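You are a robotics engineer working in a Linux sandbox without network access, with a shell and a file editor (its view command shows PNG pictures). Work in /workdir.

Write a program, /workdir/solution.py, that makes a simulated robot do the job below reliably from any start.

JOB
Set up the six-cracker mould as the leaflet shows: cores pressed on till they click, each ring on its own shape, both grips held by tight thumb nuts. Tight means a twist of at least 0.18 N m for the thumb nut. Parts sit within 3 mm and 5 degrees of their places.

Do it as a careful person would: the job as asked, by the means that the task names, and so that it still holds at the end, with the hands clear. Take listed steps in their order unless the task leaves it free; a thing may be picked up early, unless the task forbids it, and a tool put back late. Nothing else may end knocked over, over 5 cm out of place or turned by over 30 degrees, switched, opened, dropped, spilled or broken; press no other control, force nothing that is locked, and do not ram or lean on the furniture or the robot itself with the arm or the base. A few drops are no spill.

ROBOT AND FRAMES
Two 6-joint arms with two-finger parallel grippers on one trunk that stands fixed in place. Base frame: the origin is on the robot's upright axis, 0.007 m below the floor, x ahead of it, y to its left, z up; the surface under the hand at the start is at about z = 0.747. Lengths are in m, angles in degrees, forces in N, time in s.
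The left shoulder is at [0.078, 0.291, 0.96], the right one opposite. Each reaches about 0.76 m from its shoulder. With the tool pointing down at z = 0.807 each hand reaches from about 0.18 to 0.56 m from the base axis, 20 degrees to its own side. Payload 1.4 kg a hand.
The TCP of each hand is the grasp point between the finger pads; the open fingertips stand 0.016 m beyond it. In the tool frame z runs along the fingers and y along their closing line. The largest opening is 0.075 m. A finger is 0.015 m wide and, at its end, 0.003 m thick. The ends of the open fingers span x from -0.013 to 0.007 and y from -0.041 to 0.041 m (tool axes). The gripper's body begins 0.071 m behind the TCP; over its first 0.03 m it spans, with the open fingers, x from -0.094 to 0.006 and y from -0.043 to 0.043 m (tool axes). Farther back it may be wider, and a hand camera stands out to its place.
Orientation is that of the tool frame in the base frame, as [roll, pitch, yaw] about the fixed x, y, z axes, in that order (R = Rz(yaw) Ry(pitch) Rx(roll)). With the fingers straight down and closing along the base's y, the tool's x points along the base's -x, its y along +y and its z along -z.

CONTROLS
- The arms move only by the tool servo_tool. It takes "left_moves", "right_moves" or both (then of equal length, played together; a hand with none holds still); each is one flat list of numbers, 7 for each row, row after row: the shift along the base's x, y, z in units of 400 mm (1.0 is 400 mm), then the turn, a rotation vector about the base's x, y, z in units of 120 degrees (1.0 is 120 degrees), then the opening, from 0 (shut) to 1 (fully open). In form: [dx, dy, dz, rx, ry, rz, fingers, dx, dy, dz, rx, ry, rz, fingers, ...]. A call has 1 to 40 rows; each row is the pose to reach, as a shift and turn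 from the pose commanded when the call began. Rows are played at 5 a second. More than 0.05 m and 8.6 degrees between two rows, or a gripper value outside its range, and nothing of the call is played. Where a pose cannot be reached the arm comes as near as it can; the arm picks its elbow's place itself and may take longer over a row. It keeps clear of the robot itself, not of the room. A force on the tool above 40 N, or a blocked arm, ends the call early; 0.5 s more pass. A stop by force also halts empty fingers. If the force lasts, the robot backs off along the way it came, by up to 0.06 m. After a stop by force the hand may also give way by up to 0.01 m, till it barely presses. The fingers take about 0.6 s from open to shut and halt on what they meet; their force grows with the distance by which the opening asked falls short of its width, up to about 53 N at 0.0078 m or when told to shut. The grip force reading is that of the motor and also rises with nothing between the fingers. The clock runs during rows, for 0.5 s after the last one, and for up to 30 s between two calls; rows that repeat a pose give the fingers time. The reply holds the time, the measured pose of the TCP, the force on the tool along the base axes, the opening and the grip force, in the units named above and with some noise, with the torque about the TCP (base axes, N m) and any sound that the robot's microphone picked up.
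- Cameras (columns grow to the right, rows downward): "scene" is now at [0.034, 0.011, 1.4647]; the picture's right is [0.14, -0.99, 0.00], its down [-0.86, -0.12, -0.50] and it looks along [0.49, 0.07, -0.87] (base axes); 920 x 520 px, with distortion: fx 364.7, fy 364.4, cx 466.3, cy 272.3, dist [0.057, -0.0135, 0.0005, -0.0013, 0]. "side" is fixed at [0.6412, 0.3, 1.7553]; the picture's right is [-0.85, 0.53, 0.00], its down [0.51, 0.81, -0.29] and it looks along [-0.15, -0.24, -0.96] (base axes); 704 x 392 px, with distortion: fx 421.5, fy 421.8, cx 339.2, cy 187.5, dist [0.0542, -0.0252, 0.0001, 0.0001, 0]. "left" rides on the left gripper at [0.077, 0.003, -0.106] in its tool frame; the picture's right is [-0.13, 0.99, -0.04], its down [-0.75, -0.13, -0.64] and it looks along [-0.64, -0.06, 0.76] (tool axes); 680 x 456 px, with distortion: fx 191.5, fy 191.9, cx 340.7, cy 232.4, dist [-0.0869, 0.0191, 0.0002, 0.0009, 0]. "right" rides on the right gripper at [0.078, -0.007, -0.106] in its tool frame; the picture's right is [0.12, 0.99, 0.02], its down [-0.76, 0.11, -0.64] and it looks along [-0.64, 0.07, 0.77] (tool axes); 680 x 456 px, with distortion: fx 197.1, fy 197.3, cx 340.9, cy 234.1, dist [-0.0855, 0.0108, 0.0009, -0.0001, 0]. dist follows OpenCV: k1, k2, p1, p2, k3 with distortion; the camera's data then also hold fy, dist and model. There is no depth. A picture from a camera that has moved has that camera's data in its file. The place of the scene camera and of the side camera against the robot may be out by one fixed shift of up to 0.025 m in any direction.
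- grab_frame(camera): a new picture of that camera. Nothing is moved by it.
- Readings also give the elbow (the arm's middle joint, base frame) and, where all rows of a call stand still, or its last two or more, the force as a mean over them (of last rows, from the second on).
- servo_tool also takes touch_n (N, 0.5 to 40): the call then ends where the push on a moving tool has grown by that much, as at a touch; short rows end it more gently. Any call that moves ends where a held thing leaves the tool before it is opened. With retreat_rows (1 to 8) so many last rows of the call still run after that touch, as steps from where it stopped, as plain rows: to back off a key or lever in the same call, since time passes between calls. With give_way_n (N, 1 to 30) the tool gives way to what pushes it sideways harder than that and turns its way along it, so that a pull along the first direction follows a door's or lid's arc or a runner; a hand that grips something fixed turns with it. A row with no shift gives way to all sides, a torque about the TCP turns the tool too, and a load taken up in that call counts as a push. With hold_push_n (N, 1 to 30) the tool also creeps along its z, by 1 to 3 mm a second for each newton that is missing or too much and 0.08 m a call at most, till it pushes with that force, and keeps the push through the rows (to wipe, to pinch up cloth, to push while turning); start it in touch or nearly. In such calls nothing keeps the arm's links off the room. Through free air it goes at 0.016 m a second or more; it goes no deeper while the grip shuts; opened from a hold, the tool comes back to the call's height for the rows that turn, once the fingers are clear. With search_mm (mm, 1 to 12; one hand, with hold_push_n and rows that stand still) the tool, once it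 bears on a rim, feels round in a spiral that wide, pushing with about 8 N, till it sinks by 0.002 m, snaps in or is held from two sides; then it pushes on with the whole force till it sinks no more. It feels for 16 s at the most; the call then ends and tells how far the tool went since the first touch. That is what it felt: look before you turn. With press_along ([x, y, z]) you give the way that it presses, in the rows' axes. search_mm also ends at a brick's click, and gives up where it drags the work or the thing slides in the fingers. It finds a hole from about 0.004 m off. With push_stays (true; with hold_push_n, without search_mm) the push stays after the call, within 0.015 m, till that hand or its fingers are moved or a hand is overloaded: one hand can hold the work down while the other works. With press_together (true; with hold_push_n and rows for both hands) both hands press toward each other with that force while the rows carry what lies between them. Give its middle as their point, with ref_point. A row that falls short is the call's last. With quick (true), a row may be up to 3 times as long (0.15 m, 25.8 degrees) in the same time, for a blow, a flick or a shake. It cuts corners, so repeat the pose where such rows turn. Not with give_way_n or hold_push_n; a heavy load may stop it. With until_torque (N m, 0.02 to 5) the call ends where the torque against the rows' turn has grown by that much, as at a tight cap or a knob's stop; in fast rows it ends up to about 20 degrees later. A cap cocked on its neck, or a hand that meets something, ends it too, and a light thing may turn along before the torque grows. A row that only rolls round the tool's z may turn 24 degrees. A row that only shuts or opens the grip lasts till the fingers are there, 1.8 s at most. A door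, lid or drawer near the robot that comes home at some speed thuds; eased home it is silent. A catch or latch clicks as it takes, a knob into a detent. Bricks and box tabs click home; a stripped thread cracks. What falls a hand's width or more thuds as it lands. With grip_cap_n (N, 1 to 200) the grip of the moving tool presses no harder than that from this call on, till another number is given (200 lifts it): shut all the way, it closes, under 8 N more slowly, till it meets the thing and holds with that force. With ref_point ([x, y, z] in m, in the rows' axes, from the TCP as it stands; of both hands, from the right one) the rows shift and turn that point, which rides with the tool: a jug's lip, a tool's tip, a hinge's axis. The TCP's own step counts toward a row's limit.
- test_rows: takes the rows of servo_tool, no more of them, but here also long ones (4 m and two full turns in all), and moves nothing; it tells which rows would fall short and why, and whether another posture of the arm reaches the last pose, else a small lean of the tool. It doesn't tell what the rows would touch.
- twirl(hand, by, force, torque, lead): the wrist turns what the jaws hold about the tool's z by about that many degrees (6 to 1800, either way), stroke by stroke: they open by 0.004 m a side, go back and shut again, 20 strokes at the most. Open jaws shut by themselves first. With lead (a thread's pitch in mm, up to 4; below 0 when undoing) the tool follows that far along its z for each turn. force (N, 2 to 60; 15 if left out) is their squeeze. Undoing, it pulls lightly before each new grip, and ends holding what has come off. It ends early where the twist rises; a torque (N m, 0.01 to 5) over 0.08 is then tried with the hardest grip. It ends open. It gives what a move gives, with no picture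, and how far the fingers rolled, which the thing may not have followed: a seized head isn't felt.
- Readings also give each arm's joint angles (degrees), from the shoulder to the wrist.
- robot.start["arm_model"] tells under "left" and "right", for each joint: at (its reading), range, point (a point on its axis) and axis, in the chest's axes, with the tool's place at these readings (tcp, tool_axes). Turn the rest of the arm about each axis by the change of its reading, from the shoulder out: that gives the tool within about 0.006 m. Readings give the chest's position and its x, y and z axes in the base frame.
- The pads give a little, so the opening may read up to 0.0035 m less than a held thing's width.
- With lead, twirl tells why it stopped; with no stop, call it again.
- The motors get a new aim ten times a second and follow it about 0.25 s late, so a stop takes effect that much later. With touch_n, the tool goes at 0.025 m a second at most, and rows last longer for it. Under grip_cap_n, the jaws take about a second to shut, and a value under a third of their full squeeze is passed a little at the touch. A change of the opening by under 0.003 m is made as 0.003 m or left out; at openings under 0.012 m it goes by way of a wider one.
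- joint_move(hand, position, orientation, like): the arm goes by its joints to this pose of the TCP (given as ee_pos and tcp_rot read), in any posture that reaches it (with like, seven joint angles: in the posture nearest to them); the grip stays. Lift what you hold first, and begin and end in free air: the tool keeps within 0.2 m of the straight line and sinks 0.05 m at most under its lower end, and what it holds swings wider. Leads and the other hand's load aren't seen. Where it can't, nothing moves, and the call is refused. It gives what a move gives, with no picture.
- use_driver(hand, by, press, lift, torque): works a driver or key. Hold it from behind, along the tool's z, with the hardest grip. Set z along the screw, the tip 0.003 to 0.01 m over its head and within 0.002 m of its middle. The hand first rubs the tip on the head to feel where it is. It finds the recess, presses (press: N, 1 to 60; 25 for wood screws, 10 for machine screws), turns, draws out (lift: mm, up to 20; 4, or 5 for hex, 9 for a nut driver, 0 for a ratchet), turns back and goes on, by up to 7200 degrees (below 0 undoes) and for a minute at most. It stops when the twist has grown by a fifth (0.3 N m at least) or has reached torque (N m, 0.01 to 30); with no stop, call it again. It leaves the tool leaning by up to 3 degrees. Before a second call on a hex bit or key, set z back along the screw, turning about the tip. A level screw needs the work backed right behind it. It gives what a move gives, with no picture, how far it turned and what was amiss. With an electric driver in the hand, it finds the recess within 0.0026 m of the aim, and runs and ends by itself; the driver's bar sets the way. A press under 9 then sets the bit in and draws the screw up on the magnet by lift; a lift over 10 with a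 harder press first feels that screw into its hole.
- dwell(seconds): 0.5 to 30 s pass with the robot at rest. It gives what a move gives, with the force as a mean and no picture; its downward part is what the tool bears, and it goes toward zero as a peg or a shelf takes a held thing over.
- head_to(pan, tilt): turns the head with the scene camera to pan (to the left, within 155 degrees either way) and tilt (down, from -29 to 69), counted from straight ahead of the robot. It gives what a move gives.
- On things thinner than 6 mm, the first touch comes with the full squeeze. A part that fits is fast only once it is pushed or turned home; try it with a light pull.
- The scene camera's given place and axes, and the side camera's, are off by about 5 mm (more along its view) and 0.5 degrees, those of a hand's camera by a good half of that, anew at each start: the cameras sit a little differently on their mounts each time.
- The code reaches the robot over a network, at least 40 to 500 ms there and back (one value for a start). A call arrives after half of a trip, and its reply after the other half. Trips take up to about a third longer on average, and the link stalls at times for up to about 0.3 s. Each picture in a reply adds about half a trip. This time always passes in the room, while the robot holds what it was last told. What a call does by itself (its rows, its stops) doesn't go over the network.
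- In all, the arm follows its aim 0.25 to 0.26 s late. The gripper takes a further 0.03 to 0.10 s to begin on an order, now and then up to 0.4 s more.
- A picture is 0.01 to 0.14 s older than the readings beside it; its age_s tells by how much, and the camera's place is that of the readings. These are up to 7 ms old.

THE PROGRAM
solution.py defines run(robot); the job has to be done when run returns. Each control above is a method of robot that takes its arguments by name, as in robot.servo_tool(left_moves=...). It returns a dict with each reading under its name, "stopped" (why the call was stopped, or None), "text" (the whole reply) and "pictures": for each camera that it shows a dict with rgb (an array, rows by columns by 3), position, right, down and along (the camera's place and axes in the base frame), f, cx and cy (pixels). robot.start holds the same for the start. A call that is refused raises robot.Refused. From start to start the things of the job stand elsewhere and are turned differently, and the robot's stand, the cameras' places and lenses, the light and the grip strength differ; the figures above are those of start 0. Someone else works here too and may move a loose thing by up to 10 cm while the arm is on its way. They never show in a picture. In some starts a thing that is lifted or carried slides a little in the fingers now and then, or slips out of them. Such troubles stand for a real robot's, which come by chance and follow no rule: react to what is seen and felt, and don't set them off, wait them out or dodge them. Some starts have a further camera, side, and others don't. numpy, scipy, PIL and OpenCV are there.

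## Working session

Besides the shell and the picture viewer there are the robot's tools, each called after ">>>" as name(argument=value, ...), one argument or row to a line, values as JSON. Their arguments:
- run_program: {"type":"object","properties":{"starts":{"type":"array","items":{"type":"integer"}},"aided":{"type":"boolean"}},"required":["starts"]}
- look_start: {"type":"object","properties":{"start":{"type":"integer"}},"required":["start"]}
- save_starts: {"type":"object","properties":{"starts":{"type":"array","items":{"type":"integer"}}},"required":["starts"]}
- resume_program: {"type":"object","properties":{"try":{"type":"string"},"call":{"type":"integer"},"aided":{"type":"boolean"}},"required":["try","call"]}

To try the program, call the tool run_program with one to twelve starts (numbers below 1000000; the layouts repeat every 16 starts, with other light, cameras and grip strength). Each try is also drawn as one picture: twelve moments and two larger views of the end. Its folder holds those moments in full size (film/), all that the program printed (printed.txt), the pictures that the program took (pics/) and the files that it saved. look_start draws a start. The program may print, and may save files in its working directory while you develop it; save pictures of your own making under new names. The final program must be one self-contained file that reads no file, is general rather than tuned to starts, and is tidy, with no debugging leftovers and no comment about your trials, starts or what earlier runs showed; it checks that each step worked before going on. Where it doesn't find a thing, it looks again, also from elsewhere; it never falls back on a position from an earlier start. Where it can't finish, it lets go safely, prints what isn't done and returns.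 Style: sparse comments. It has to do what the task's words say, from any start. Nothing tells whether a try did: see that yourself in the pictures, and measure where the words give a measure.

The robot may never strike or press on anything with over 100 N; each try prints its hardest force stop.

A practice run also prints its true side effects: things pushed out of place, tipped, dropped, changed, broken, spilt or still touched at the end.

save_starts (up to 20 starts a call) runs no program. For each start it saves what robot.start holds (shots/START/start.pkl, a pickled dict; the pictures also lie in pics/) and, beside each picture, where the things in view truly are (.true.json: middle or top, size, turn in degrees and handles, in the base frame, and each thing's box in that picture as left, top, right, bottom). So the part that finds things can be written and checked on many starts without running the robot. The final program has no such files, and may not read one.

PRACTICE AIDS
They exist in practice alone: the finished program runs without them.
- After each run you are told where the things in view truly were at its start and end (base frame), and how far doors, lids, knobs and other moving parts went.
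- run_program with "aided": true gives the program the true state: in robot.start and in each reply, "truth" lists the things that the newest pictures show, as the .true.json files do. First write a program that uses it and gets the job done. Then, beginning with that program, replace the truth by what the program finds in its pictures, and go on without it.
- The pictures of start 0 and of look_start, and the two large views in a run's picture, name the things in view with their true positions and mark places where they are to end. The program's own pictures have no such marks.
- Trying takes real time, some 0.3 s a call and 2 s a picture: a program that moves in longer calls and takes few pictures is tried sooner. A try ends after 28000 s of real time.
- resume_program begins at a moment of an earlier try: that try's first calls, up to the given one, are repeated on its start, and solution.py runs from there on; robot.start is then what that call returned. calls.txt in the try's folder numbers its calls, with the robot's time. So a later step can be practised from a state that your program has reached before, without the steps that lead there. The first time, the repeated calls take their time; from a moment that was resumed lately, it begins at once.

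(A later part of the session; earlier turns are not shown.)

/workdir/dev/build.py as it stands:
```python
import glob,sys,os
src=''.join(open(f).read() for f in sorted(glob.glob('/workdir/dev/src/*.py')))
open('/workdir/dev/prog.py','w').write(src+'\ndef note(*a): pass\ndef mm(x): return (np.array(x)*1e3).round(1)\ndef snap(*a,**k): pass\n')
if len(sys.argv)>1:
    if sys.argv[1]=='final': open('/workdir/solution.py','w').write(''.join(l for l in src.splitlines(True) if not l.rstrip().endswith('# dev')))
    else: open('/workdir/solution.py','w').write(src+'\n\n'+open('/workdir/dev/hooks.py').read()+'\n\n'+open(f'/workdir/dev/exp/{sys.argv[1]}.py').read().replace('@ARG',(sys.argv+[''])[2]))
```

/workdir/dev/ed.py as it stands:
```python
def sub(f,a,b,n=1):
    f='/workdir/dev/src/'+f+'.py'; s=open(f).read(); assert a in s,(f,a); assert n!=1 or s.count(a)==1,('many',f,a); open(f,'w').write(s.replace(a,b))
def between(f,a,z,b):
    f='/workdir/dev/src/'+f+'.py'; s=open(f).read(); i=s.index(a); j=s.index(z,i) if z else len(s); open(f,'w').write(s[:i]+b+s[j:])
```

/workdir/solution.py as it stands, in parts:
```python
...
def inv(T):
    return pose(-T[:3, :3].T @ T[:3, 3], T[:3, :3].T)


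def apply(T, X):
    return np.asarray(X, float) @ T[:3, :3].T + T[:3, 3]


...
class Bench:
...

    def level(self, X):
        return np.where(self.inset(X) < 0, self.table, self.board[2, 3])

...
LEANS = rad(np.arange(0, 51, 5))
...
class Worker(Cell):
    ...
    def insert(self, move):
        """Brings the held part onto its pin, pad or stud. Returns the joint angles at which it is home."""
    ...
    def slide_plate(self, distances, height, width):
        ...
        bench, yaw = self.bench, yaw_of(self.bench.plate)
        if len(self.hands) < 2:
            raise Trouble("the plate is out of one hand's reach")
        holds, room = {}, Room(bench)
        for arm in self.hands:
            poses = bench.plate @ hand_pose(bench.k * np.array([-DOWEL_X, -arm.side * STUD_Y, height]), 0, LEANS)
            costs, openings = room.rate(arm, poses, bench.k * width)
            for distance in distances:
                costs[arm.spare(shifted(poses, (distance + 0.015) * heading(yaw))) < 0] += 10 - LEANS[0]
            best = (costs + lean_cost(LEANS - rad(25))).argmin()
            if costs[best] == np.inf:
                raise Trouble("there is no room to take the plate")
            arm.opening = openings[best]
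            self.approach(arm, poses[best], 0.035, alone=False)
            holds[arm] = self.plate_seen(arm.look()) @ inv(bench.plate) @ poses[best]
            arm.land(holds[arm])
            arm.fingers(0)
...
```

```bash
        pts = [view.project(apply(T, outline(view, shape, T, gap=2.0)[0])) for shape, T in items]
        al = np.vstack(pts); H, W = view.blind.shape; al = al[(al[:, 0] > 0) & (al[:, 0] < W) & (al[:, 1] > 0) & (al[:, 1] < H)]
        c = (al.min(0) + al.max(0)) / 2 if len(al) else np.array([W, H]) / 2
        h = int(half or (max(np.ptp(al, axis=0).max() * 0.55 + 15, 36) if len(al) else 200)); S = 480 if half else 240
        x0, y0 = int(c[0]) - h, int(c[1]) - h; k = S / (2 * h)
        im = np.pad(view.rgb[..., ::-1].astype(np.uint8), ((600, 600), (600, 600), (0, 0)))[y0 + 600:y0 + 2 * h + 600, x0 + 600:x0 + 2 * h + 600]
        im = cv2.resize(im, (S, S), interpolation=cv2.INTER_CUBIC)
        for u in (al - [x0, y0] + .5) * k - .5: cv2.circle(im, tuple((u * 16).astype(int)), 8, (255, 255, 0), -1, cv2.LINE_AA, 4)
        n = _R[0].n; cv2.putText(im, f'{n} {label}', (3, 14), 0, 0.45, (0, 255, 0), 1, cv2.LINE_AA)
        _os.makedirs('snaps', exist_ok=True); i = len(_os.listdir('snaps'))
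        cv2.imwrite(f'snaps/{i:04d}_{n}_{label.split()[0]}.jpg', im, [cv2.IMWRITE_JPEG_QUALITY, 88])
    except Exception as e: note('snap failed', e)
_KIND = {'mould core': 'core', 'thumb nut': 'nut', 'wooden grip': 'grip', 'round ring': 'yellow', 'square ring': 'green', 'six-sided ring': 'pink'}
def audit(cell):
    T = [t for t in cell.robot.truth or [] if t['name'] in _KIND]; B = cell.bench; pairs = []
    for t in T:
        c = [p for p in B.parts if p.kind == _KIND[t['name']]]
        if c: pairs.append((t, min(c, key=lambda p: norm(p.middle - t['centre']))))
    if not pairs: return
    d = np.median([p.middle - t['centre'] for t, p in pairs], 0); out = []; used = []
    for t in T:
        c = [p for p in B.parts if p.kind == _KIND[t['name']] and p not in used and norm(p.middle - d - t['centre']) < 0.014]
        if c: used.append(min(c, key=lambda p: norm(p.middle - d - t['centre'])))
        else: out.append(f"MISSED {_KIND[t['name']]} {t['centre']} t{t['tilt']}")
    out += [f'EXTRA {p.kind} {p.middle.round(3)}' for p in B.loose if p not in used]
    if out: note('audit', cell.robot.n, '; '.join(out))
E
sed -i 's/s._pics = pics;/_R[0] = s; s._pics = pics;/' dev/hooks.py
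cat > dev/exp/full.py <<'E'
MAX_TROUBLES = 8
def run(robot):
    robot = Logged(robot, pics=True); t0 = _time.time()
    try:
        if '@ARG': job = restore(robot, '@ARG'); job.troubles = 0
        else: job = Job(robot); job.prepare()
        job.assemble()
    except Exception: note(_tb.format_exc()); print(_tb.format_exc()[-600:])
    note('END calls', robot.n, 't', robot.last.get('t'), 'real %.0f cpu %.0f' % (_time.time() - t0, _time.process_time()), 'not done:', [str(s) for s in job.bench.seats if not s.done])
E
cat > dev/sn.py <<'E'
# sn.py RUN lo hi [labels,] [cols] -> dev/t.png
from common import *
import sys
run=rundir(sys.argv[1]);lo,hi=int(sys.argv[2]),int(sys.argv[3]);labs=sys.argv[4].split(',') if len(sys.argv)>4 and sys.argv[4]!='-' else None;cols=int(sys.argv[5]) if len(sys.argv)>5 else 6
ims=[]
for f in sorted(glob.glob(run+'/snaps/*.jpg')):
    _,n,l=os.path.basename(f)[:-4].split('_')
    if lo<=int(n)<=hi and (l in labs if labs else l not in('survey','sweep')): ims.append(cv2.imread(f))
ims=ims[:48];S=max(i.shape[0] for i in ims);ims=[cv2.resize(i,(S,S)) for i in ims];cols=min(cols,len(ims))
while len(ims)%cols: ims.append(np.zeros((S,S,3),np.uint8))
cv2.imwrite('/workdir/dev/t.png',np.vstack([np.hstack(ims[j:j+cols]) for j in range(0,len(ims),cols)]))
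E
cat > dev/p1.py <<'E'
from data import *
import time,sys
for run in sys.argv[1:] or RUNS:
    D=surveyed(run);B=D['B'];B.map_clutter(D['v']);hands=[a for a in D['arms'].values() if a.mount is not None]
    t=time.time();B.track_plate(D['v']);B.fit_board(D['v']);B.survey(D['v']);print(run,'survey %.1f s'%(time.time()-t))
    for p in B.parts:
        t=time.time();pl=P.Planner(B,hands,p);seats=[s for s in B.seats if s.kind==p.kind]
        m=pl.to_seat(seats) if p.upright else P.NO_MOVE
        d=pl.to_spot(seats) if m.cost>5 else P.NO_MOVE
        f=lambda m:'-' if m.cost==np.inf else '%.1f %s lean %d az %d -> %s lean %d'%(m.cost,m.arm.name,np.degrees(m.lean).round(),np.degrees(P.azimuth_of(m.pick)),m.seat or m.place[:2,3].round(2),round(180-np.degrees(P.tilt_of(m.place))))
        print('  ',p.kind,p.middle[:2].round(2),'lying'*int(p.lying),f(m),'|',f(d),'%.1fs'%(time.time()-t))
E
python3 dev/build.py full && python3 dev/p1.py 11_0 11_2
```

```text
11_0 survey 0.7 s
   grip [0.42 0.15]  0.2 right lean 30 az 63 -> right grip lean 30 | - 0.1s
   grip [ 0.36 -0.03]  0.1 left lean 20 az -93 -> left grip lean 20 | - 0.1s
   green [ 0.56 -0.22]  0.1 right lean 20 az -14 -> near right green ring lean 20 | - 0.1s
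   green [0.45 0.31]  0.1 left lean 25 az -28 -> far left green ring lean 25 | - 0.1s
   pink [0.52 0.26]  0.0 left lean 20 az -14 -> near middle pink ring lean 20 | - 0.1s
   pink [ 0.35 -0.18]  0.0 right lean 20 az 7 -> near middle pink ring lean 20 | - 0.1s
   yellow [0.7  0.27]  1.3 left lean 50 az 0 -> near left yellow ring lean 50 | - 0.1s
   yellow [ 0.44 -0.23]  0.0 right lean 20 az 7 -> far right yellow ring lean 20 | - 0.1s
   nut [ 0.27 -0.15]  0.0 left lean 20 az -62 -> left nut lean 20 | - 0.1s
   nut [0.32 0.26]  0.3 left lean 15 az -8 -> left nut lean 15 | - 0.1s
   core [0.29 0.14] lying - | 1.9 left lean 40 az -126 -> [0.36 0.16] lean 40 0.4s
   core [ 0.31 -0.09]  0.0 right lean 20 az 34 -> near right core lean 20 | - 0.1s
   core [ 0.31 -0.01]  0.0 right lean 20 az 43 -> near right core lean 20 | - 0.1s
   core [0.39 0.21] lying - | 0.7 left lean 45 az -51 -> [0.39 0.23] lean 40 0.4s
   core [0.32 0.06] lying - | 1.2 right lean -30 az -223 -> [0.35 0.15] lean 50 0.5s
   core [0.32 0.1 ]  0.0 right lean 20 az 63 -> near right core lean 20 | - 0.1s
11_2 survey 1.3 s
   grip [0.32 0.4 ]  0.2 left lean 20 az -51 -> left grip lean 20 | - 0.1s
   grip [0.41 0.27]  0.1 left lean 20 az -46 -> left grip lean 20 | - 0.1s
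   green [0.69 0.3 ]  0.7 left lean 45 az 32 -> far left green ring lean 45 | - 0.1s
   green [0.2  0.58]  0.0 left lean 20 az 71 -> far left green ring lean 20 | - 0.1s
   pink [0.5  0.18]  0.0 left lean 20 az -18 -> far middle pink ring lean 20 | - 0.1s
   pink [0.3  0.61]  0.0 left lean 20 az 55 -> far middle pink ring lean 20 | - 0.1s
   yellow [0.38 0.66]  0.0 left lean 20 az 48 -> far right yellow ring lean 20 | - 0.1s
   yellow [0.61 0.21]  0.0 left lean 25 az -3 -> far right yellow ring lean 25 | - 0.1s
   nut [0.46 0.1 ]  0.0 left lean 20 az -20 -> left nut lean 20 | - 0.1s
   core [0.34 0.26] lying - | 1.5 left lean 45 az -58 -> [0.4  0.17] lean 40 0.5s
   core [0.37 0.22] lying - | 1.6 left lean -25 az 13 -> [0.37 0.21] lean 50 0.3s
   core [0.31 0.3 ]  0.4 left lean 25 az -97 -> near right core lean 25 | - 0.1s
   core [0.24 0.35]  1.2 left lean 5 az -31 -> near right core lean 5 | - 0.1s
   core [0.3  0.32] lying - | 7.9 left lean 30 az -37 -> [0.25 0.49] lean 30 0.2s
   core [0.74 0.19]  - | - 0.1s
   nut [0.28 0.89]  - | - 0.1s
```

>>> run_program(
  starts=[0],
  aided=true,
)

```text
start 0: the program ran to its end; ended at 75 s after 59 calls; force stops 0; side effects: none; picture: runs/026_start0/film.png
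truly, at the start (base frame, m): round ring middle [0.702, 0.274, 0.761], turned -53.0 degrees; six-sided ring middle [0.529, 0.263, 0.765], turned -44.0 degrees; square ring middle [0.452, 0.314, 0.765], turned -28.0 degrees; round ring middle [0.447, -0.223, 0.765], turned -37.0 degrees; six-sided ring middle [0.354, -0.178, 0.765], turned 37.0 degrees; square ring middle [0.57, -0.22, 0.765], turned -106.0 degrees; wooden grip middle [0.429, 0.158, 0.765], turned 63.0 degrees; wooden grip middle [0.37, -0.025, 0.765], turned 86.0 degrees; mould core middle [0.393, 0.211, 0.764], turned 46.0 degrees; mould core middle [0.292, 0.14, 0.755], turned -129.0 degrees; mould core middle [0.332, 0.107, 0.768], turned 144.0 degrees; mould core middle [0.322, 0.064, 0.764], turned 60.0 degrees; mould core middle [0.316, -0.01, 0.764], turned 74.0 degrees; mould core middle [0.319, -0.083, 0.764], turned -97.0 degrees; thumb nut middle [0.322, 0.266, 0.754], turned -180.0 degrees; thumb nut middle [0.277, -0.143, 0.763], turned 152.0 degrees
truly, at the end (base frame, m): round ring middle [0.702, 0.274, 0.761], turned -53.0 degrees; six-sided ring middle [0.529, 0.263, 0.765], turned -44.0 degrees; square ring middle [0.452, 0.314, 0.765], turned -28.0 degrees; round ring middle [0.447, -0.223, 0.765], turned -37.0 degrees; six-sided ring middle [0.354, -0.178, 0.765], turned 37.0 degrees; square ring middle [0.57, -0.22, 0.765], turned -106.0 degrees; wooden grip middle [0.429, 0.158, 0.765], turned 63.0 degrees; wooden grip middle [0.37, -0.025, 0.765], turned 86.0 degrees; mould core middle [0.393, 0.211, 0.764], turned 46.0 degrees; mould core middle [0.292, 0.14, 0.755], turned -129.0 degrees; mould core middle [0.332, 0.107, 0.768], turned 144.0 degrees; mould core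 middle [0.322, 0.064, 0.764], turned 60.0 degrees; mould core middle [0.316, -0.01, 0.764], turned 74.0 degrees; mould core middle [0.319, -0.083, 0.764], turned -97.0 degrees; thumb nut middle [0.322, 0.266, 0.754], turned -180.0 degrees; thumb nut middle [0.277, -0.143, 0.763], turned 152.0 degrees
   ~~~~~~^^^^^^^^^^^^
  File "solution.py", line 1937, in advance
    parts.sort(key=lambda p: (p.failures, not bench.on_brink(p), p.lying, self.nearest_hand(p.middle).distance(p.middle)))
    ~~~~~~~~~~^^^^^^^^^^^^^^^^^^^^^^^^^^^^^^^^^^^^^^^^^^^^^^^^^^^^^^^^^^^^^^^^^^^^^^^^^^^^^^^^^^^^^^^^^^^^^^^^^^^^^^^^^^^^
  File "solution.py", line 1937, in <lambda>
    parts.sort(key=lambda p: (p.failures, not bench.on_brink(p), p.lying, self.nearest_hand(p.middle).distance(p.middle)))
                                              ^^^^^^^^^^^^^^
AttributeError: 'Bench' object has no attribute 'on_brink'
```

```bash
cd /workdir && cat > /tmp/e3.py <<'E'
import sys; sys.path.insert(0,'/workdir/dev')
from ed import *
sub('f_bench','''    def level(self, X):''','''    def on_brink(self, part):
        """Whether a part lies at the board's near edge or on the strip of table before it."""
        return apply(inv(self.board), part.middle)[0] < 0.003 - self.board_half[0]

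    def level(self, X):''')
sub('i_handling',' += 10 - LEANS[0]',' += 10')
E
python3 /tmp/e3.py; python3 dev/build.py full; cat runs/026_start0/notes.txt; python3 -m pyflakes solution.py 2>&1 | head; wc -l dev/src/*
```

```text
calibration left 12 12 True
calibration right 12 12 True
k 0.964 draw 0.000
plate [-0.   0.   0.   0.  -0.   0.2] 0.99
STATE 59 0 0 0 0
Traceback (most recent call last):
  File "solution.py", line 2069, in run
    job.assemble()
    ~~~~~~~~~~~~^^
  File "solution.py", line 1982, in assemble
    self.attempt(self.advance, step)
    ~~~~~~~~~~~~^^^^^^^^^^^^^^^^^^^^
  File "solution.py", line 1957, in attempt
    action(*arguments)
    ~~~~~~^^^^^^^^^^^^
  File "solution.py", line 1937, in advance
    parts.sort(key=lambda p: (p.failures, not bench.on_brink(p), p.lying, self.nearest_hand(p.middle).distance(p.middle)))
    ~~~~~~~~~~^^^^^^^^^^^^^^^^^^^^^^^^^^^^^^^^^^^^^^^^^^^^^^^^^^^^^^^^^^^^^^^^^^^^^^^^^^^^^^^^^^^^^^^^^^^^^^^^^^^^^^^^^^^^
  File "solution.py", line 1937, in <lambda>
    parts.sort(key=lambda p: (p.failures, not bench.on_brink(p), p.lying, self.nearest_hand(p.middle).distance(p.middle)))
                                              ^^^^^^^^^^^^^^
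AttributeError: 'Bench' object has no attribute 'on_brink'

END calls 59 t 75.2 real 80 cpu 8 not done: ['far left core', 'far middle core', 'far right core', 'near left core', 'near middle core', 'near right core', 'far left green ring', 'far middle pink ring', 'far right yellow ring', 'near left yellow ring', 'near middle pink ring', 'near right green ring', 'left grip', 'right grip', 'left nut', 'right nut']
python3.13: No module named pyflakes
  149 dev/src/a_geometry.py
  326 dev/src/b_vision.py
  158 dev/src/c_parts.py
  224 dev/src/d_arm.py
   77 dev/src/e_calib.py
  273 dev/src/f_bench.py
  186 dev/src/g_plan.py
  184 dev/src/h_cell.py
  302 dev/src/i_handling.py
  111 dev/src/j_job.py
 1990 total
```

>>> run_program(
  starts=[0],
  aided=true,
)

```text
start 0: the program ran to its end; ended at 1078 s after 604 calls; force stops 2, the hardest at 40 N; side effects: none; picture: runs/027_start0/film.png
truly, at the start (base frame, m): round ring middle [0.702, 0.274, 0.761], turned -53.0 degrees; six-sided ring middle [0.529, 0.263, 0.765], turned -44.0 degrees; square ring middle [0.452, 0.314, 0.765], turned -28.0 degrees; round ring middle [0.447, -0.223, 0.765], turned -37.0 degrees; six-sided ring middle [0.354, -0.178, 0.765], turned 37.0 degrees; square ring middle [0.57, -0.22, 0.765], turned -106.0 degrees; wooden grip middle [0.429, 0.158, 0.765], turned 63.0 degrees; wooden grip middle [0.37, -0.025, 0.765], turned 86.0 degrees; mould core middle [0.393, 0.211, 0.764], turned 46.0 degrees; mould core middle [0.292, 0.14, 0.755], turned -129.0 degrees; mould core middle [0.332, 0.107, 0.768], turned 144.0 degrees; mould core middle [0.322, 0.064, 0.764], turned 60.0 degrees; mould core middle [0.316, -0.01, 0.764], turned 74.0 degrees; mould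 core middle [0.319, -0.083, 0.764], turned -97.0 degrees; thumb nut middle [0.322, 0.266, 0.754], turned -180.0 degrees; thumb nut middle [0.277, -0.143, 0.763], turned 152.0 degrees
truly, at the end (base frame, m): round ring middle [0.703, 0.274, 0.761], turned -53.0 degrees; six-sided ring middle [0.531, 0.262, 0.765], turned -44.0 degrees; square ring middle [0.456, 0.311, 0.765], turned -27.0 degrees; round ring middle [0.449, -0.224, 0.765], turned -37.0 degrees; six-sided ring middle [0.355, -0.179, 0.765], turned 37.0 degrees; square ring middle [0.572, -0.221, 0.765], turned -106.0 degrees; wooden grip middle [0.432, 0.156, 0.765], turned 64.0 degrees; wooden grip middle [0.37, -0.024, 0.765], turned 87.0 degrees; mould core middle [0.399, 0.247, 0.764], turned 0.0 degrees; mould core middle [0.349, 0.133, 0.764], turned 134.0 degrees; mould core middle [0.484, -0.037, 0.79], turned 128.0 degrees; mould core middle [0.59, 0.094, 0.79], turned 166.0 degrees; mould core middle [0.515, 0.11, 0.79], turned -131.0 degrees; mould core middle [0.499, 0.036, 0.79], turned 46.0 degrees; thumb nut middle [0.322, 0.266, 0.754], turned -180.0 degrees; thumb nut middle [0.279, -0.143, 0.763], turned 152.0 degrees
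trying again: a core is not where it was seen
trying again: a core is not where it was seen
trying again: the fingers did not close on a core
trying again: the fingers did not close on a core
trying again: stopped in row 7 (left hand): the force on the tool passed its limit at 40 N (the readings are from after the stop); the commanded pose is now the measured one
trying again: stopped in row 7 (left hand): the force on the tool passed its limit at 40 N (the readings are from after the stop); the commanded pose is now the measured one
trying again: the fingers did not close on a core
trying again: the fingers did not close on a core
trying again: the fingers did not close on a core
tempt(self.advance, step)
    ~~~~~~~~~~~~^^^^^^^^^^^^^^^^^^^^
  File "solution.py", line 1961, in attempt
    action(*arguments)
    ~~~~~~^^^^^^^^^^^^
  File "solution.py", line 1944, in advance
    if self.deliver(part, [seat for seat in seats if seat.kind == part.kind]):
       ~~~~~~~~~~~~^^^^^^^^^^^^^^^^^^^^^^^^^^^^^^^^^^^^^^^^^^^^^^^^^^^^^^^^^^
  File "solution.py", line 1910, in deliver
    self.take(move)
    ~~~~~~~~~^^^^^^
  File "solution.py", line 1616, in take
    raise Trouble(f"the fingers did not close on a {part.kind}")
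<run_path>.Trouble: the fingers did not close on a core
```

```bash
cd /workdir; grep -v "^  File\|^    " runs/027_start0/notes.txt | cut -c1-190
```

```text
calibration left 12 12 True
calibration right 12 12 True
k 0.965 draw 0.000
plate [-0.  -0.   0.   0.  -0.   0.4] 0.99
STATE 59 0 0 0 0
  align 4 [-3.  3.  0.]
  locate core [ 0.7 -0.3  2.9] tilt 90 merit 0.68
  hole right lying cos 0.66 dark -0.17
MOVE 63 core [283.8 138.3 760.6] tilt 90 cost 2.4 ('left', 40, 50, 'None', [361.6, 173.3, 778.8], 59, 39)
  align 4 [ 3.  -1.5  0. ]
  locate core [-1.5 -1.4 -2.9] tilt 90 merit 0.65
  locate core [ 0.1  0.1 -0.1] tilt 90 merit 0.56
  landed [-0.1  1.7 -0.6] opening 30.4
  held [ 1.3 -0.   0.6] [-0.   2.2  0. ] merit 0.61 gap -1.1
  held [-0.4 -0.  -0.3] [-0.   1.6  0. ] merit 0.53 gap -1.1
  set down [-0.4 -1.5  4.3] tilt 5
  align 4 [0. 0. 0.]
TROUBLE 82 a core is not where it was seen ['advance', 'deliver', 'inspect', 'locate']
plate [ 0.   0.   0.   0.  -0.  -0.7] 0.99
STATE 87 0 0 0 0
  align 4 [0. 0. 0.]
  locate core [ 1.1 -0.2 -1.1] tilt 0 merit 0.51
  hole left standing cos 0.63 dark -0.10
MOVE 91 core [324.7 103.  769.2] tilt 0 cost 0.0 ('right', 20, 56, 'near right core', [474.6, -41.7, 802.4], 33, 20)
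  align 4 [0. 3. 0.]
  locate core [0.3 0.2 1.1] tilt 0 merit 0.66
  locate core [ 1.3  3.2 -2.7] tilt 0 merit 0.54
  landed [-3.2 -0.5  2.5] opening 37.4
  locate core [-0.1 -0.3 -0.1] tilt 0 merit 0.70
  landed [1.2 0.5 0.8] opening 37.4
  held [0.  0.2 0.4] [ 0.  0. -0.] merit 0.41 gap -1.4
  held [-0.1  0.1  0.6] [ 0.   0.1 -0. ] merit 0.28 gap -1.4
  plate seen [-0.4  0.9 -0.1  1.8  0.9  0.5]
  held [-0.   0.2  0.2] [ 0.   0.1 -0. ] merit 0.52 gap -1.4
  sunk? 108 [-1.1 -0.9  6. ] tilt 0.2
  search None ['the right tool went since the first touch: [0.0002, 0.0004, 0.0001]']
  held [-0.   0.2 -0. ] [ 0.   0.1 -0. ] merit 0.54 gap -1.4
  sunk? 112 [-0.5  0.   6. ] tilt 4.1
  held [-0.2  0.   0.4] [ 0.   0.2 -0. ] merit 0.32 gap -1.4
  plate seen [-0.1  1.2  0.1  1.8  0.5  1.9]
  held [-0.   0.1 -0.1] [ 0.   0.1 -0. ] merit 0.51 gap -1.4
  sunk? 120 [-0.3 -0.1  6.2] tilt 0.1
  search None ['the right tool went since the first touch: [0.0004, 0.0001, 0.0]']
  held [-0.   0.1 -0.1] [0.  0.2 0. ] merit 0.55 gap -1.8
  sunk? 124 [ 3.2  3.5 -2.4] tilt 2.3
  press 13 ['heard: snap'] [-2.6, 0.0, 18.3] [-1.6  0.5 -7.9]
  confirm near right core [0.  0.  0.4] tilt 0.2 merit 0.51
plate [ 0.4  0.2  0.   0.  -0.   0.9] 0.99
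STATE 134 1 0 0 0
  align 3 [0. 0. 0.]
TROUBLE 138 a core is not where it was seen ['advance', 'deliver', 'inspect', 'locate']
plate [ 0.  -0.1 -0.   0.  -0.   0.3] 0.99
STATE 143 1 0 0 0
  align 4 [0. 0. 0.]
  locate core [ 1.6 -0.5 -5.1] tilt 90 merit 0.50
  locate core [-0.5  0.4  0.4] tilt 90 merit 0.49
  hole left lying cos 0.69 dark 0.62
MOVE 149 core [341.1 129.8 765.6] tilt 90 cost 2.6 ('left', -30, 43, 'None', [351.7, 148.8, 779.2], 45, 50)
  align 4 [-1.5  1.5  0. ]
  locate core [ 0.3 -0.   0.8] tilt 90 merit 0.86
  locate core [-0.6 -0.9 -5.6] tilt 90 merit 0.82
  landed [1.4 0.6 6.8] opening 30.4
  locate core [ 0.2 -0.3  1. ] tilt 90 merit 0.69
  landed [-0.5 -0.6  5.5] opening 30.4
  locate core [ 0.  -0.1 -1.6] tilt 90 merit 0.72
  landed [-1.6  0.   8. ] opening 30.4
TROUBLE 161 the fingers did not close on a core ['advance', 'deliver', 'take']
plate [-0.   0.   0.   0.  -0.  -0.2] 0.99
STATE 169 1 0 0 0
  align 4 [1.5 0.  0. ]
  locate core [-2.9  0.1 -2. ] tilt 90 merit 0.57
  locate core [-0.1 -0.3 -0.1] tilt 90 merit 0.48
  hole left lying cos 0.68 dark -0.25
MOVE 175 core [309.1 -12.2 768.2] tilt 90 cost 3.6 ('left', 35, -28, 'None', [379.2, 272.8, 778.8], -120, 40)
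  align 4 [ 3. -3.  0.]
  locate core [ 1.9 -1.1 -1.7] tilt 90 merit 0.63
  locate core [-0.6  0.2  0.5] tilt 90 merit 0.46
  landed [ 0.1  0.3 -1.1] opening 37.4
  held [ 0.4 -0.1  0.5] [0.  0.2 0. ] merit 0.34 gap -1.4
  held [-0.3 -0.  -0.7] [ 0.   2.2 -0. ] merit 0.66 gap -1.4
  set down [-2.4  0.  -1.6] tilt 13
  align 5 [-3.  0.  0.]
  locate core [ 0.2 -1.3 -1.4] tilt 0 merit 0.64
  hole left standing cos 0.62 dark -0.09
MOVE 193 core [376.8 276.6 768.9] tilt 0 cost 0.0 ('left', 20, -1, 'near left core', [506.1, 107.6, 802.4], -26, 20)
  align 5 [0. 0. 0.]
  locate core [-3.5 -0.2  1.4] tilt 0 merit 0.55
  locate core [ 4.4 -0.6 -3.1] tilt 0 merit 0.76
  landed [-7.1  0.2  0.8] opening 37.4
  locate core [ 1.5 -0.3 -1.3] tilt 0 merit 0.76
  landed [-4.3  1.9 -0.9] opening 37.4
  locate core [-0.7  0.1  0. ] tilt 0 merit 0.84
  landed [ 0.1 -0.6 -1.1] opening 37.4
  held [ 1.3 -0.1 -0.1] [-0.  -0.3  0. ] merit 0.49 gap -1.4
  held [ 0.1 -0.1  0.2] [-0. -0.  0.] merit 0.36 gap -1.4
  plate seen [-0.3 -0.7 -0.2  0.1 -1.1  0.7]
  held [ 0.  -0.1 -0.2] [-0.  -0.2 -0. ] merit 0.57 gap -1.4
  sunk? 212 [-0.3  0.4  7.1] tilt 0.2
  search None ['the left tool went since the first touch: [0.0003, 0.0002, -0.0002]']
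  held [ 0.  -0.  -0.1] [-0.  0. -0.] merit 0.47 gap -1.4
  sunk? 216 [0.7 0.3 7.1] tilt 4.9
  held [ 0.1 -0.1  0.1] [-0.  -0.1  0. ] merit 0.42 gap -1.4
  plate seen [-0.4 -1.   0.3  0.4 -0.3 -0. ]
  held [ 0.   0.  -0.1] [0. 0. 0.] merit 0.58 gap -1.4
  sunk? 224 [-0.5  0.9  6.9] tilt 0.2
  search stopped in row 3 (left hand): it sank and bears again, or is held from two sides; the commanded pose is now the measured one ['the left tool went since the first touch: [0.0017, -0.
  held [-0.  -0.   0.4] [-0.  0.  0.] merit 0.41 gap -1.4
  sunk? 228 [ 3.1 -1.1 -2.3] tilt 2.1
  confirm near left core [-0.   0.   0.7] tilt 0.2 merit 0.45
plate [ 0.3 -0.1  0.   0.  -0.  -0.6] 0.99
STATE 237 2 0 0 0
  align 4 [ 3. -3.  0.]
  locate core [-3.   0.8 -1.4] tilt 90 merit 0.44
  locate core [-1.   0.6  0.7] tilt 90 merit 0.48
  hole left lying cos 0.67 dark -0.12
MOVE 243 core [312.6 -89.5 769.6] tilt 90 cost 6.7 ('left', 15, 7, 'None', [303.7, -97.0, 775.2], -135, 15)
  align 4 [0. 3. 0.]
  locate core [ 2.4  0.1 -3.2] tilt 90 merit 0.68
  locate core [ 0.5 -0.3 -0.4] tilt 90 merit 0.41
  landed [-1.1  1.5  1.4] opening 37.4
  held [ 0.6 -0.1 -0.7] [0.  1.2 0. ] merit 0.62 gap -1.8
  held [ 0.4 -0.  -0.3] [0.  1.3 0. ] merit 0.60 gap -1.8
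  set down [0.2 0.7 1.4] tilt 87
  align 4 [ 0. -6.  0.]
  locate core [3.5 8.7 3.6] tilt 90 merit 0.46
  locate core [-0.1 -0.2 -0.1] tilt 90 merit 0.53
  hole left lying cos 0.66 dark -0.33
MOVE 263 core [303.5 -97.4 769.9] tilt 90 cost 2.1 ('left', 50, -134, 'None', [307.6, -95.1, 779.3], 30, 35)
  align 4 [-6.  3.  0.]
  locate core [ 4.4 -3.6 -3.5] tilt 90 merit 0.61
  locate core [5.1 4.4 3.2] tilt 90 merit 0.53
  landed [ 7.1  0.1 -3. ] opening 37.4
  locate core [0.5 0.5 0.3] tilt 90 merit 0.53
  landed [ 1.2 -0.5 -1.3] opening 37.4
  held [-0.  -0.   0.6] [-0.  -0.3 -0. ] merit 0.36 gap -1.8
  held [ 0.5 -0.  -0.6] [ 0.   1.1 -0. ] merit 0.38 gap -1.8
  set down [ 3.4 -1.9 10.6] tilt 4
  align 4 [6. 3. 0.]
  locate core [-9.3 -4.7  1.6] tilt 0 merit 0.60
  hole left standing cos 0.73 dark -0.08
MOVE 284 core [ 303.8 -101.1  771.9] tilt 0 cost 0.0 ('left', 20, -56, 'near middle core', [490.9, 33.8, 802.4], -26, 20)
  align 4 [ 0. -3.  0.]
  locate core [ 0.1 -0.2 -1.7] tilt 0 merit 0.72
  locate core [ 0.6 -1.1 -1.5] tilt 0 merit 0.37
  landed [-1.3  1.1  1.6] opening 37.4
  held [ 1.4 -0.1  1.1] [-0. -0. -0.] merit 0.47 gap -1.8
  held [ 0.1 -0.1  0. ] [-0.  0. -0.] merit 0.36 gap -1.8
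  plate seen [-0.7 -1.2  0.9 -1.4 -1.   2.2]
  held [-0.  -0.1  0.1] [-0.   0.2 -0. ] merit 0.50 gap -1.8
  sunk? 297 [-0.9  0.3  6. ] tilt 0.4
  search None ['the left tool went since the first touch: [0.0004, -0.0001, -0.0002]']
  held [-0.  -0.1 -0. ] [-0.   0.1 -0. ] merit 0.51 gap -1.8
  sunk? 301 [ 0.2 -0.2  6. ] tilt 3.1
  held [ 0. -0.  0.] [-0.   0.1  0. ] merit 0.37 gap -1.8
  plate seen [-0.3 -1.5  1.1 -3.1 -0.5  2. ]
  held [-0.1  0.   0.1] [ 0.   0.1 -0. ] merit 0.46 gap -1.8
  sunk? 309 [-0.6  0.3  6. ] tilt 0.1
  search None ['the left tool went since the first touch: [0.0005, -0.0001, -0.0002]']
  held [ 0.  -0.  -0.1] [-0.  -0.2  0. ] merit 0.47 gap -1.8
  sunk? 313 [ 1.6 -0.4  6. ] tilt 3.9
  held [ 0.1  0.  -0.1] [-0.  -0.1  0. ] merit 0.38 gap -1.8
  plate seen [-0.2 -1.5  0.7 -0.9 -0.6  2.1]
  held [-0.1  0.   0.2] [ 0.   0.2 -0. ] merit 0.50 gap -1.8
  sunk? 321 [ 1.8 -0.7  6. ] tilt 0.2
  search stopped in row 3 (left hand): it sank and bears again, or is held from two sides; the commanded pose is now the measured one ['the left tool went since the first touch: [0.0023, -0.
  held [-0. -0.  0.] [-0. -0. -0.] merit 0.43 gap -1.4
  sunk? 325 [ 4.3 -1.4 -3.5] tilt 0.5
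  confirm near middle core [ 0.  -0.   0.7] tilt 0.1 merit 0.50
plate [ 0.4 -0.2  0.   0.  -0.   0.5] 0.98
STATE 334 3 0 0 0
  align 5 [0. 3. 0.]
  locate core [-0.3 -2.2 -1.4] tilt 90 merit 0.60
  hole left lying cos 0.65 dark 0.65
MOVE 338 core [393.1 206.3 765. ] tilt 90 cost 6.7 ('left', 0, -32, 'None', [391.8, 244.0, 774.4], 90, 0)
  align 5 [0. 0. 0.]
  locate core [-0.6  0.5  1.4] tilt 90 merit 0.71
  locate core [ 0.9 -0.9 -1.6] tilt 90 merit 0.46
  landed [-2.7  0.5  1. ] opening 37.4
  held [0. 0. 0.] [0. 0. 0.] merit 0.01 gap -1.8
  held [ 0.5 -0.  -0.2] [-0.   0.1  0. ] merit 0.25 gap -1.8
  set down [-1.1  0.2  0.3] tilt 90
  align 4 [0.  1.5 0. ]
  locate core [ 0.4 -0.4 -0.6] tilt 90 merit 0.60
  locate core [ 0.1  0.1 -0.4] tilt 90 merit 0.58
  hole left lying cos 0.67 dark 0.09
MOVE 358 core [391.2 245.  765.4] tilt 90 cost 2.2 ('left', -30, -269, 'None', [388.0, 239.1, 779.2], 45, 50)
  align 4 [-1.5  3.   0. ]
  locate core [ 0.1 -0.5  1. ] tilt 90 merit 0.72
  locate core [ 0.2 -1.3 -8.4] tilt 90 merit 0.80
  landed [2.3 1.4 8.7] opening 37.4
  locate core [ 0.1  0.4 -0.1] tilt 90 merit 0.78
  landed [-2.1 -1.9  7.6] opening 37.4
  locate core [ 0.1 -0.4 -0.3] tilt 90 merit 0.77
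  landed [-1.  -1.2  8.7] opening 37.4
TROUBLE 370 the fingers did not close on a core ['advance', 'deliver', 'take']
plate [ 0.  -0.   0.   0.  -0.  -0.5] 0.99
audit 377 MISSED nut [0.322, 0.266, 0.754] t0; EXTRA nut [0.325 0.486 0.756]
STATE 378 3 0 0 0
  align 4 [1.5 1.5 0. ]
  locate core [-2.6 -0.7  0.8] tilt 90 merit 0.59
  hole right lying cos 0.66 dark 0.63
MOVE 382 core [316.4  62.6 767.3] tilt 90 cost 2.5 ('right', 45, -38, 'None', [301.7, -92.3, 778.8], -255, 39)
  align 4 [ 6. -6.  0.]
  locate core [-3.   2.  -0.9] tilt 90 merit 0.65
  locate core [-3.4  2.9  2.9] tilt 90 merit 0.48
  landed [ 4.6  2.8 -1.7] opening 37.4
  locate core [ 0.5 -0.3 -0.4] tilt 90 merit 0.51
  landed [-0.7  3.2  2. ] opening 37.4
  locate core [ 0.1 -0.2 -0.1] tilt 90 merit 0.53
  landed [-0.6  2.1  0.5] opening 37.4
  held [1.3 0.  2.4] [-0.  1. -0.] merit 0.34 gap -1.4
  held [0.  0.1 0.3] [-0.   0.1 -0. ] merit 0.39 gap -1.4
  set down [1.5 1.1 0.8] tilt 5
  align 4 [ 1.5 -4.5  0. ]
  locate core [-0.3  0.8  1.2] tilt 0 merit 0.61
  hole left standing cos 0.71 dark -0.11
MOVE 407 core [ 305.7 -100.1  771.5] tilt 0 cost 0.0 ('left', 25, -53, 'far left core', [581.9, 91.5, 802.2], -26, 25)
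  align 4 [ 0.  -1.5  0. ]
  locate core [ 1.5 -0.3 -1.2] tilt 0 merit 0.65
  locate core [ 0.8 -1.5 -1.5] tilt 0 merit 0.34
  landed [-3.4  0.4 -0.8] opening 37.4
  locate core [-0.2  0.3  0.4] tilt 0 merit 0.34
  landed [-0.5  1.7 -1.8] opening 37.4
  held [ 0.5 -0.   0.5] [-0.   0.1  0. ] merit 0.42 gap -1.4
  held [-0. -0.  0.] [-0.   0.1  0. ] merit 0.32 gap -1.8
  plate seen [-0.5 -0.8  0.6  1.3 -2.3  2. ]
  held [-0. -0.  0.] [-0.  0. -0.] merit 0.49 gap -1.8
  sunk? 423 [0.8 1.5 5.7] tilt 0.3
  search None ['the left tool went since the first touch: [0.0004, -0.0002, 0.0004]']
  held [-0. -0.  0.] [-0.   0.1 -0. ] merit 0.45 gap -1.8
  sunk? 427 [2.9 1.  6.7] tilt 11.1
  held [0.  0.  0.1] [0.  0.1 0. ] merit 0.29 gap -1.8
  plate seen [-0.7 -0.8  0.2  1.8 -1.5  1.5]
  held [-0. -0.  0.] [0.  0.1 0. ] merit 0.49 gap -1.8
  sunk? 435 [-0.1  0.4  5.7] tilt 0.3
  search None ['the left tool went since the first touch: [0.0004, -0.0002, 0.0]']
  held [-0. -0.  0.] [-0. -0.  0.] merit 0.49 gap -1.8
  sunk? 439 [ 1.8 -0.1  6.1] tilt 7.2
  held [-0.  -0.1 -0. ] [-0.  -0.1  0. ] merit 0.45 gap -1.8
  plate seen [-0.4 -1.1  0.8  1.9 -2.   1.6]
  held [-0.   0.   0.1] [ 0. -0.  0.] merit 0.49 gap -1.8
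  sunk? 447 [1.5 0.2 5.6] tilt 0.4
  search None ['the left tool went since the first touch: [0.0004, -0.0001, -0.0001]']
  held [0.  0.  0.1] [ 0.  0. -0.] merit 0.53 gap -1.8
  sunk? 451 [ 5.3 -1.8 -2.7] tilt 1.4
  press 13 [] [-1.6, -0.4, 18.9] [-1.5 -0.8 -8.5]
  press 20 ['heard: snap'] [-0.5, 0.1, 24.8] [ -4.2  -0.1 -13.5]
  confirm far left core [ 0.1 -0.3 -1. ] tilt 2.1 merit 0.69
plate [ 0.6 -0.2  0.   0.  -0.  -0.2] 0.97
STATE 462 4 0 0 0
  align 2 [-3.  0.  0.]
  locate core [ 4.8 -0.6 -5.5] tilt 90 merit 0.50
  locate core [-0.5  0.9  0.7] tilt 90 merit 0.47
  hole left lying cos 0.69 dark 0.56
MOVE 468 core [342.3 129.4 765.6] tilt 90 cost 3.1 ('left', -30, 44, 'None', [335.4, 71.3, 779.2], 30, 50)
  align 2 [0. 3. 0.]
  locate core [-0.4 -0.1  0.8] tilt 90 merit 0.78
  locate core [-0.1 -1.6 -5. ] tilt 90 merit 0.70
  landed [0.3 1.5 6.4] opening 30.4
  locate core [ 0.1  0.  -0.1] tilt 90 merit 0.68
  landed [-0.5  0.2  6.8] opening 30.4
TROUBLE 477 stopped in row 7 (left hand): the force on the tool passed its limit at 40 N (the readings are from after the stop); the commanded pose is now the measured one ['advance', 'deliv
plate [ 0.  -0.   0.   0.  -0.   0.1] 0.98
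STATE 486 4 0 0 0
  align 4 [-4.5  1.5  0. ]
  locate core [ 1.5  0.8 -2.2] tilt 90 merit 0.67
  locate core [-0.1  0.1 -0. ] tilt 90 merit 0.65
  hole left lying cos 0.68 dark 0.09
MOVE 492 core [391.7 244.6 764.2] tilt 90 cost inf False
  align 2 [6.  1.5 0. ]
  locate core [-4.7 -1.4 -5.1] tilt 90 merit 0.54
  locate core [-0.3  0.1  0.2] tilt 90 merit 0.53
  hole left lying cos 0.68 dark 0.64
MOVE 498 core [342.3 129.3 765.4] tilt 90 cost 3.5 ('left', -30, 43, 'None', [344.9, 95.0, 779.2], -105, 50)
  align 2 [-1.5  3.   0. ]
  locate core [ 0.1 -0.   1. ] tilt 90 merit 0.78
  locate core [-0.1 -1.6 -4.9] tilt 90 merit 0.73
  landed [1.  1.1 5.9] opening 37.4
  locate core [-0.1  0.  -1. ] tilt 90 merit 0.72
  landed [-0.5  2.3  7.9] opening 37.4
TROUBLE 507 stopped in row 7 (left hand): the force on the tool passed its limit at 40 N (the readings are from after the stop); the commanded pose is now the measured one ['advance', 'deliv
plate [-0.  0.  0.  0. -0.  0.] 0.98
STATE 516 4 0 0 0
  align 4 [-3.   1.5  0. ]
  locate core [ 1.9  0.7 -2.1] tilt 90 merit 0.64
  locate core [-0.2  0.3  0. ] tilt 90 merit 0.64
  hole left lying cos 0.67 dark 0.13
MOVE 522 core [391.7 244.6 764.3] tilt 90 cost inf False
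  align 2 [6.  1.5 0. ]
  locate core [-4.7 -2.  -5.4] tilt 90 merit 0.49
  locate core [-0.4  0.7  0.3] tilt 90 merit 0.44
  hole left lying cos 0.69 dark 0.65
MOVE 528 core [342.  129.3 765.2] tilt 90 cost 2.6 ('left', -30, 43, 'None', [356.8, 157.8, 779.2], -90, 50)
  align 2 [-1.5  3.   0. ]
  locate core [0.1 0.  1.2] tilt 90 merit 0.83
  locate core [-0.3 -1.7 -5.6] tilt 90 merit 0.70
  landed [0.3 2.5 6.6] opening 37.4
  locate core [0.3 0.5 1.7] tilt 90 merit 0.68
  landed [-1.9  0.8  5.7] opening 37.4
  locate core [-0.  -0.1 -0.3] tilt 90 merit 0.69
  landed [-1.8  0.7  6.1] opening 37.4
TROUBLE 540 the fingers did not close on a core ['advance', 'deliver', 'take']
plate [ 0.  -0.   0.   0.  -0.  -0.1] 0.98
STATE 548 4 0 0 0
  align 4 [-1.5  3.   0. ]
  locate core [-0.1  0.3 -1.7] tilt 90 merit 0.66
  locate core [-0.  -0.1 -0.2] tilt 90 merit 0.61
  hole left lying cos 0.67 dark 0.11
MOVE 554 core [391.7 245.4 764.5] tilt 90 cost inf False
  align 2 [ 3. -3.  0.]
  locate core [-0.7  3.1 -5.1] tilt 90 merit 0.51
  locate core [-0.5  0.3  0.3] tilt 90 merit 0.47
  hole left lying cos 0.69 dark 0.60
MOVE 560 core [342.8 129.4 765.5] tilt 90 cost 3.5 ('left', -30, 44, 'None', [344.9, 95.0, 779.2], -105, 50)
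  align 2 [-1.5  3.   0. ]
  locate core [ 0.1 -0.1  0.9] tilt 90 merit 0.87
  locate core [-0.  -1.1 -5. ] tilt 90 merit 0.69
  landed [-0.2  1.9  5.9] opening 37.4
  locate core [-0.2  0.2  2. ] tilt 90 merit 0.68
  landed [-0.3  1.9  5.2] opening 37.4
  locate core [-0.3 -0.2 -0.6] tilt 90 merit 0.67
  landed [-1.3  2.5  5.3] opening 37.4
TROUBLE 572 the fingers did not close on a core ['advance', 'deliver', 'take']
plate [ 0.  -0.   0.   0.  -0.  -0.4] 0.98
STATE 580 4 0 0 0
  align 4 [-3.   1.5  0. ]
  locate core [ 1.7  1.  -2. ] tilt 90 merit 0.66
  locate core [-0.1  0.3 -0. ] tilt 90 merit 0.65
  hole left lying cos 0.67 dark -0.01
MOVE 586 core [391.7 244.8 764.4] tilt 90 cost inf False
  align 2 [7.5 1.5 0. ]
  locate core [-5.7 -1.6 -5. ] tilt 90 merit 0.52
  locate core [-0.4  0.5  0.4] tilt 90 merit 0.52
  hole left lying cos 0.68 dark 0.69
MOVE 592 core [342.5 129.4 765.7] tilt 90 cost 3.8 ('left', -25, 43, 'None', [356.3, 164.1, 779.2], 45, 50)
  align 2 [-1.5  3.   0. ]
  locate core [-0.  -0.4  0.7] tilt 90 merit 0.80
  locate core [ 0.9 -0.6 -5.3] tilt 90 merit 0.78
  landed [-1.4  3.1  3.8] opening 37.4
  locate core [ 0.1 -0.1 -2.6] tilt 90 merit 0.82
  landed [-1.5  1.3  6.2] opening 37.4
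  locate core [ 0.1 -0.3  2. ] tilt 90 merit 0.71
  landed [-1.2  1.9  3.7] opening 37.4
TROUBLE 604 the fingers did not close on a core ['advance', 'deliver', 'take']
Traceback (most recent call last):
<run_path>.Trouble: the fingers did not close on a core

END calls 604 t 1078.0 real 1783 cpu 50 not done: ['far middle core', 'far right core', 'far left green ring', 'far middle pink ring', 'far right yellow ring', 'near left yellow ring', 'near
```

```bash
cd /workdir && python3 dev/sn.py 27_0 60 165 - 8
```

```text
(no output)
```

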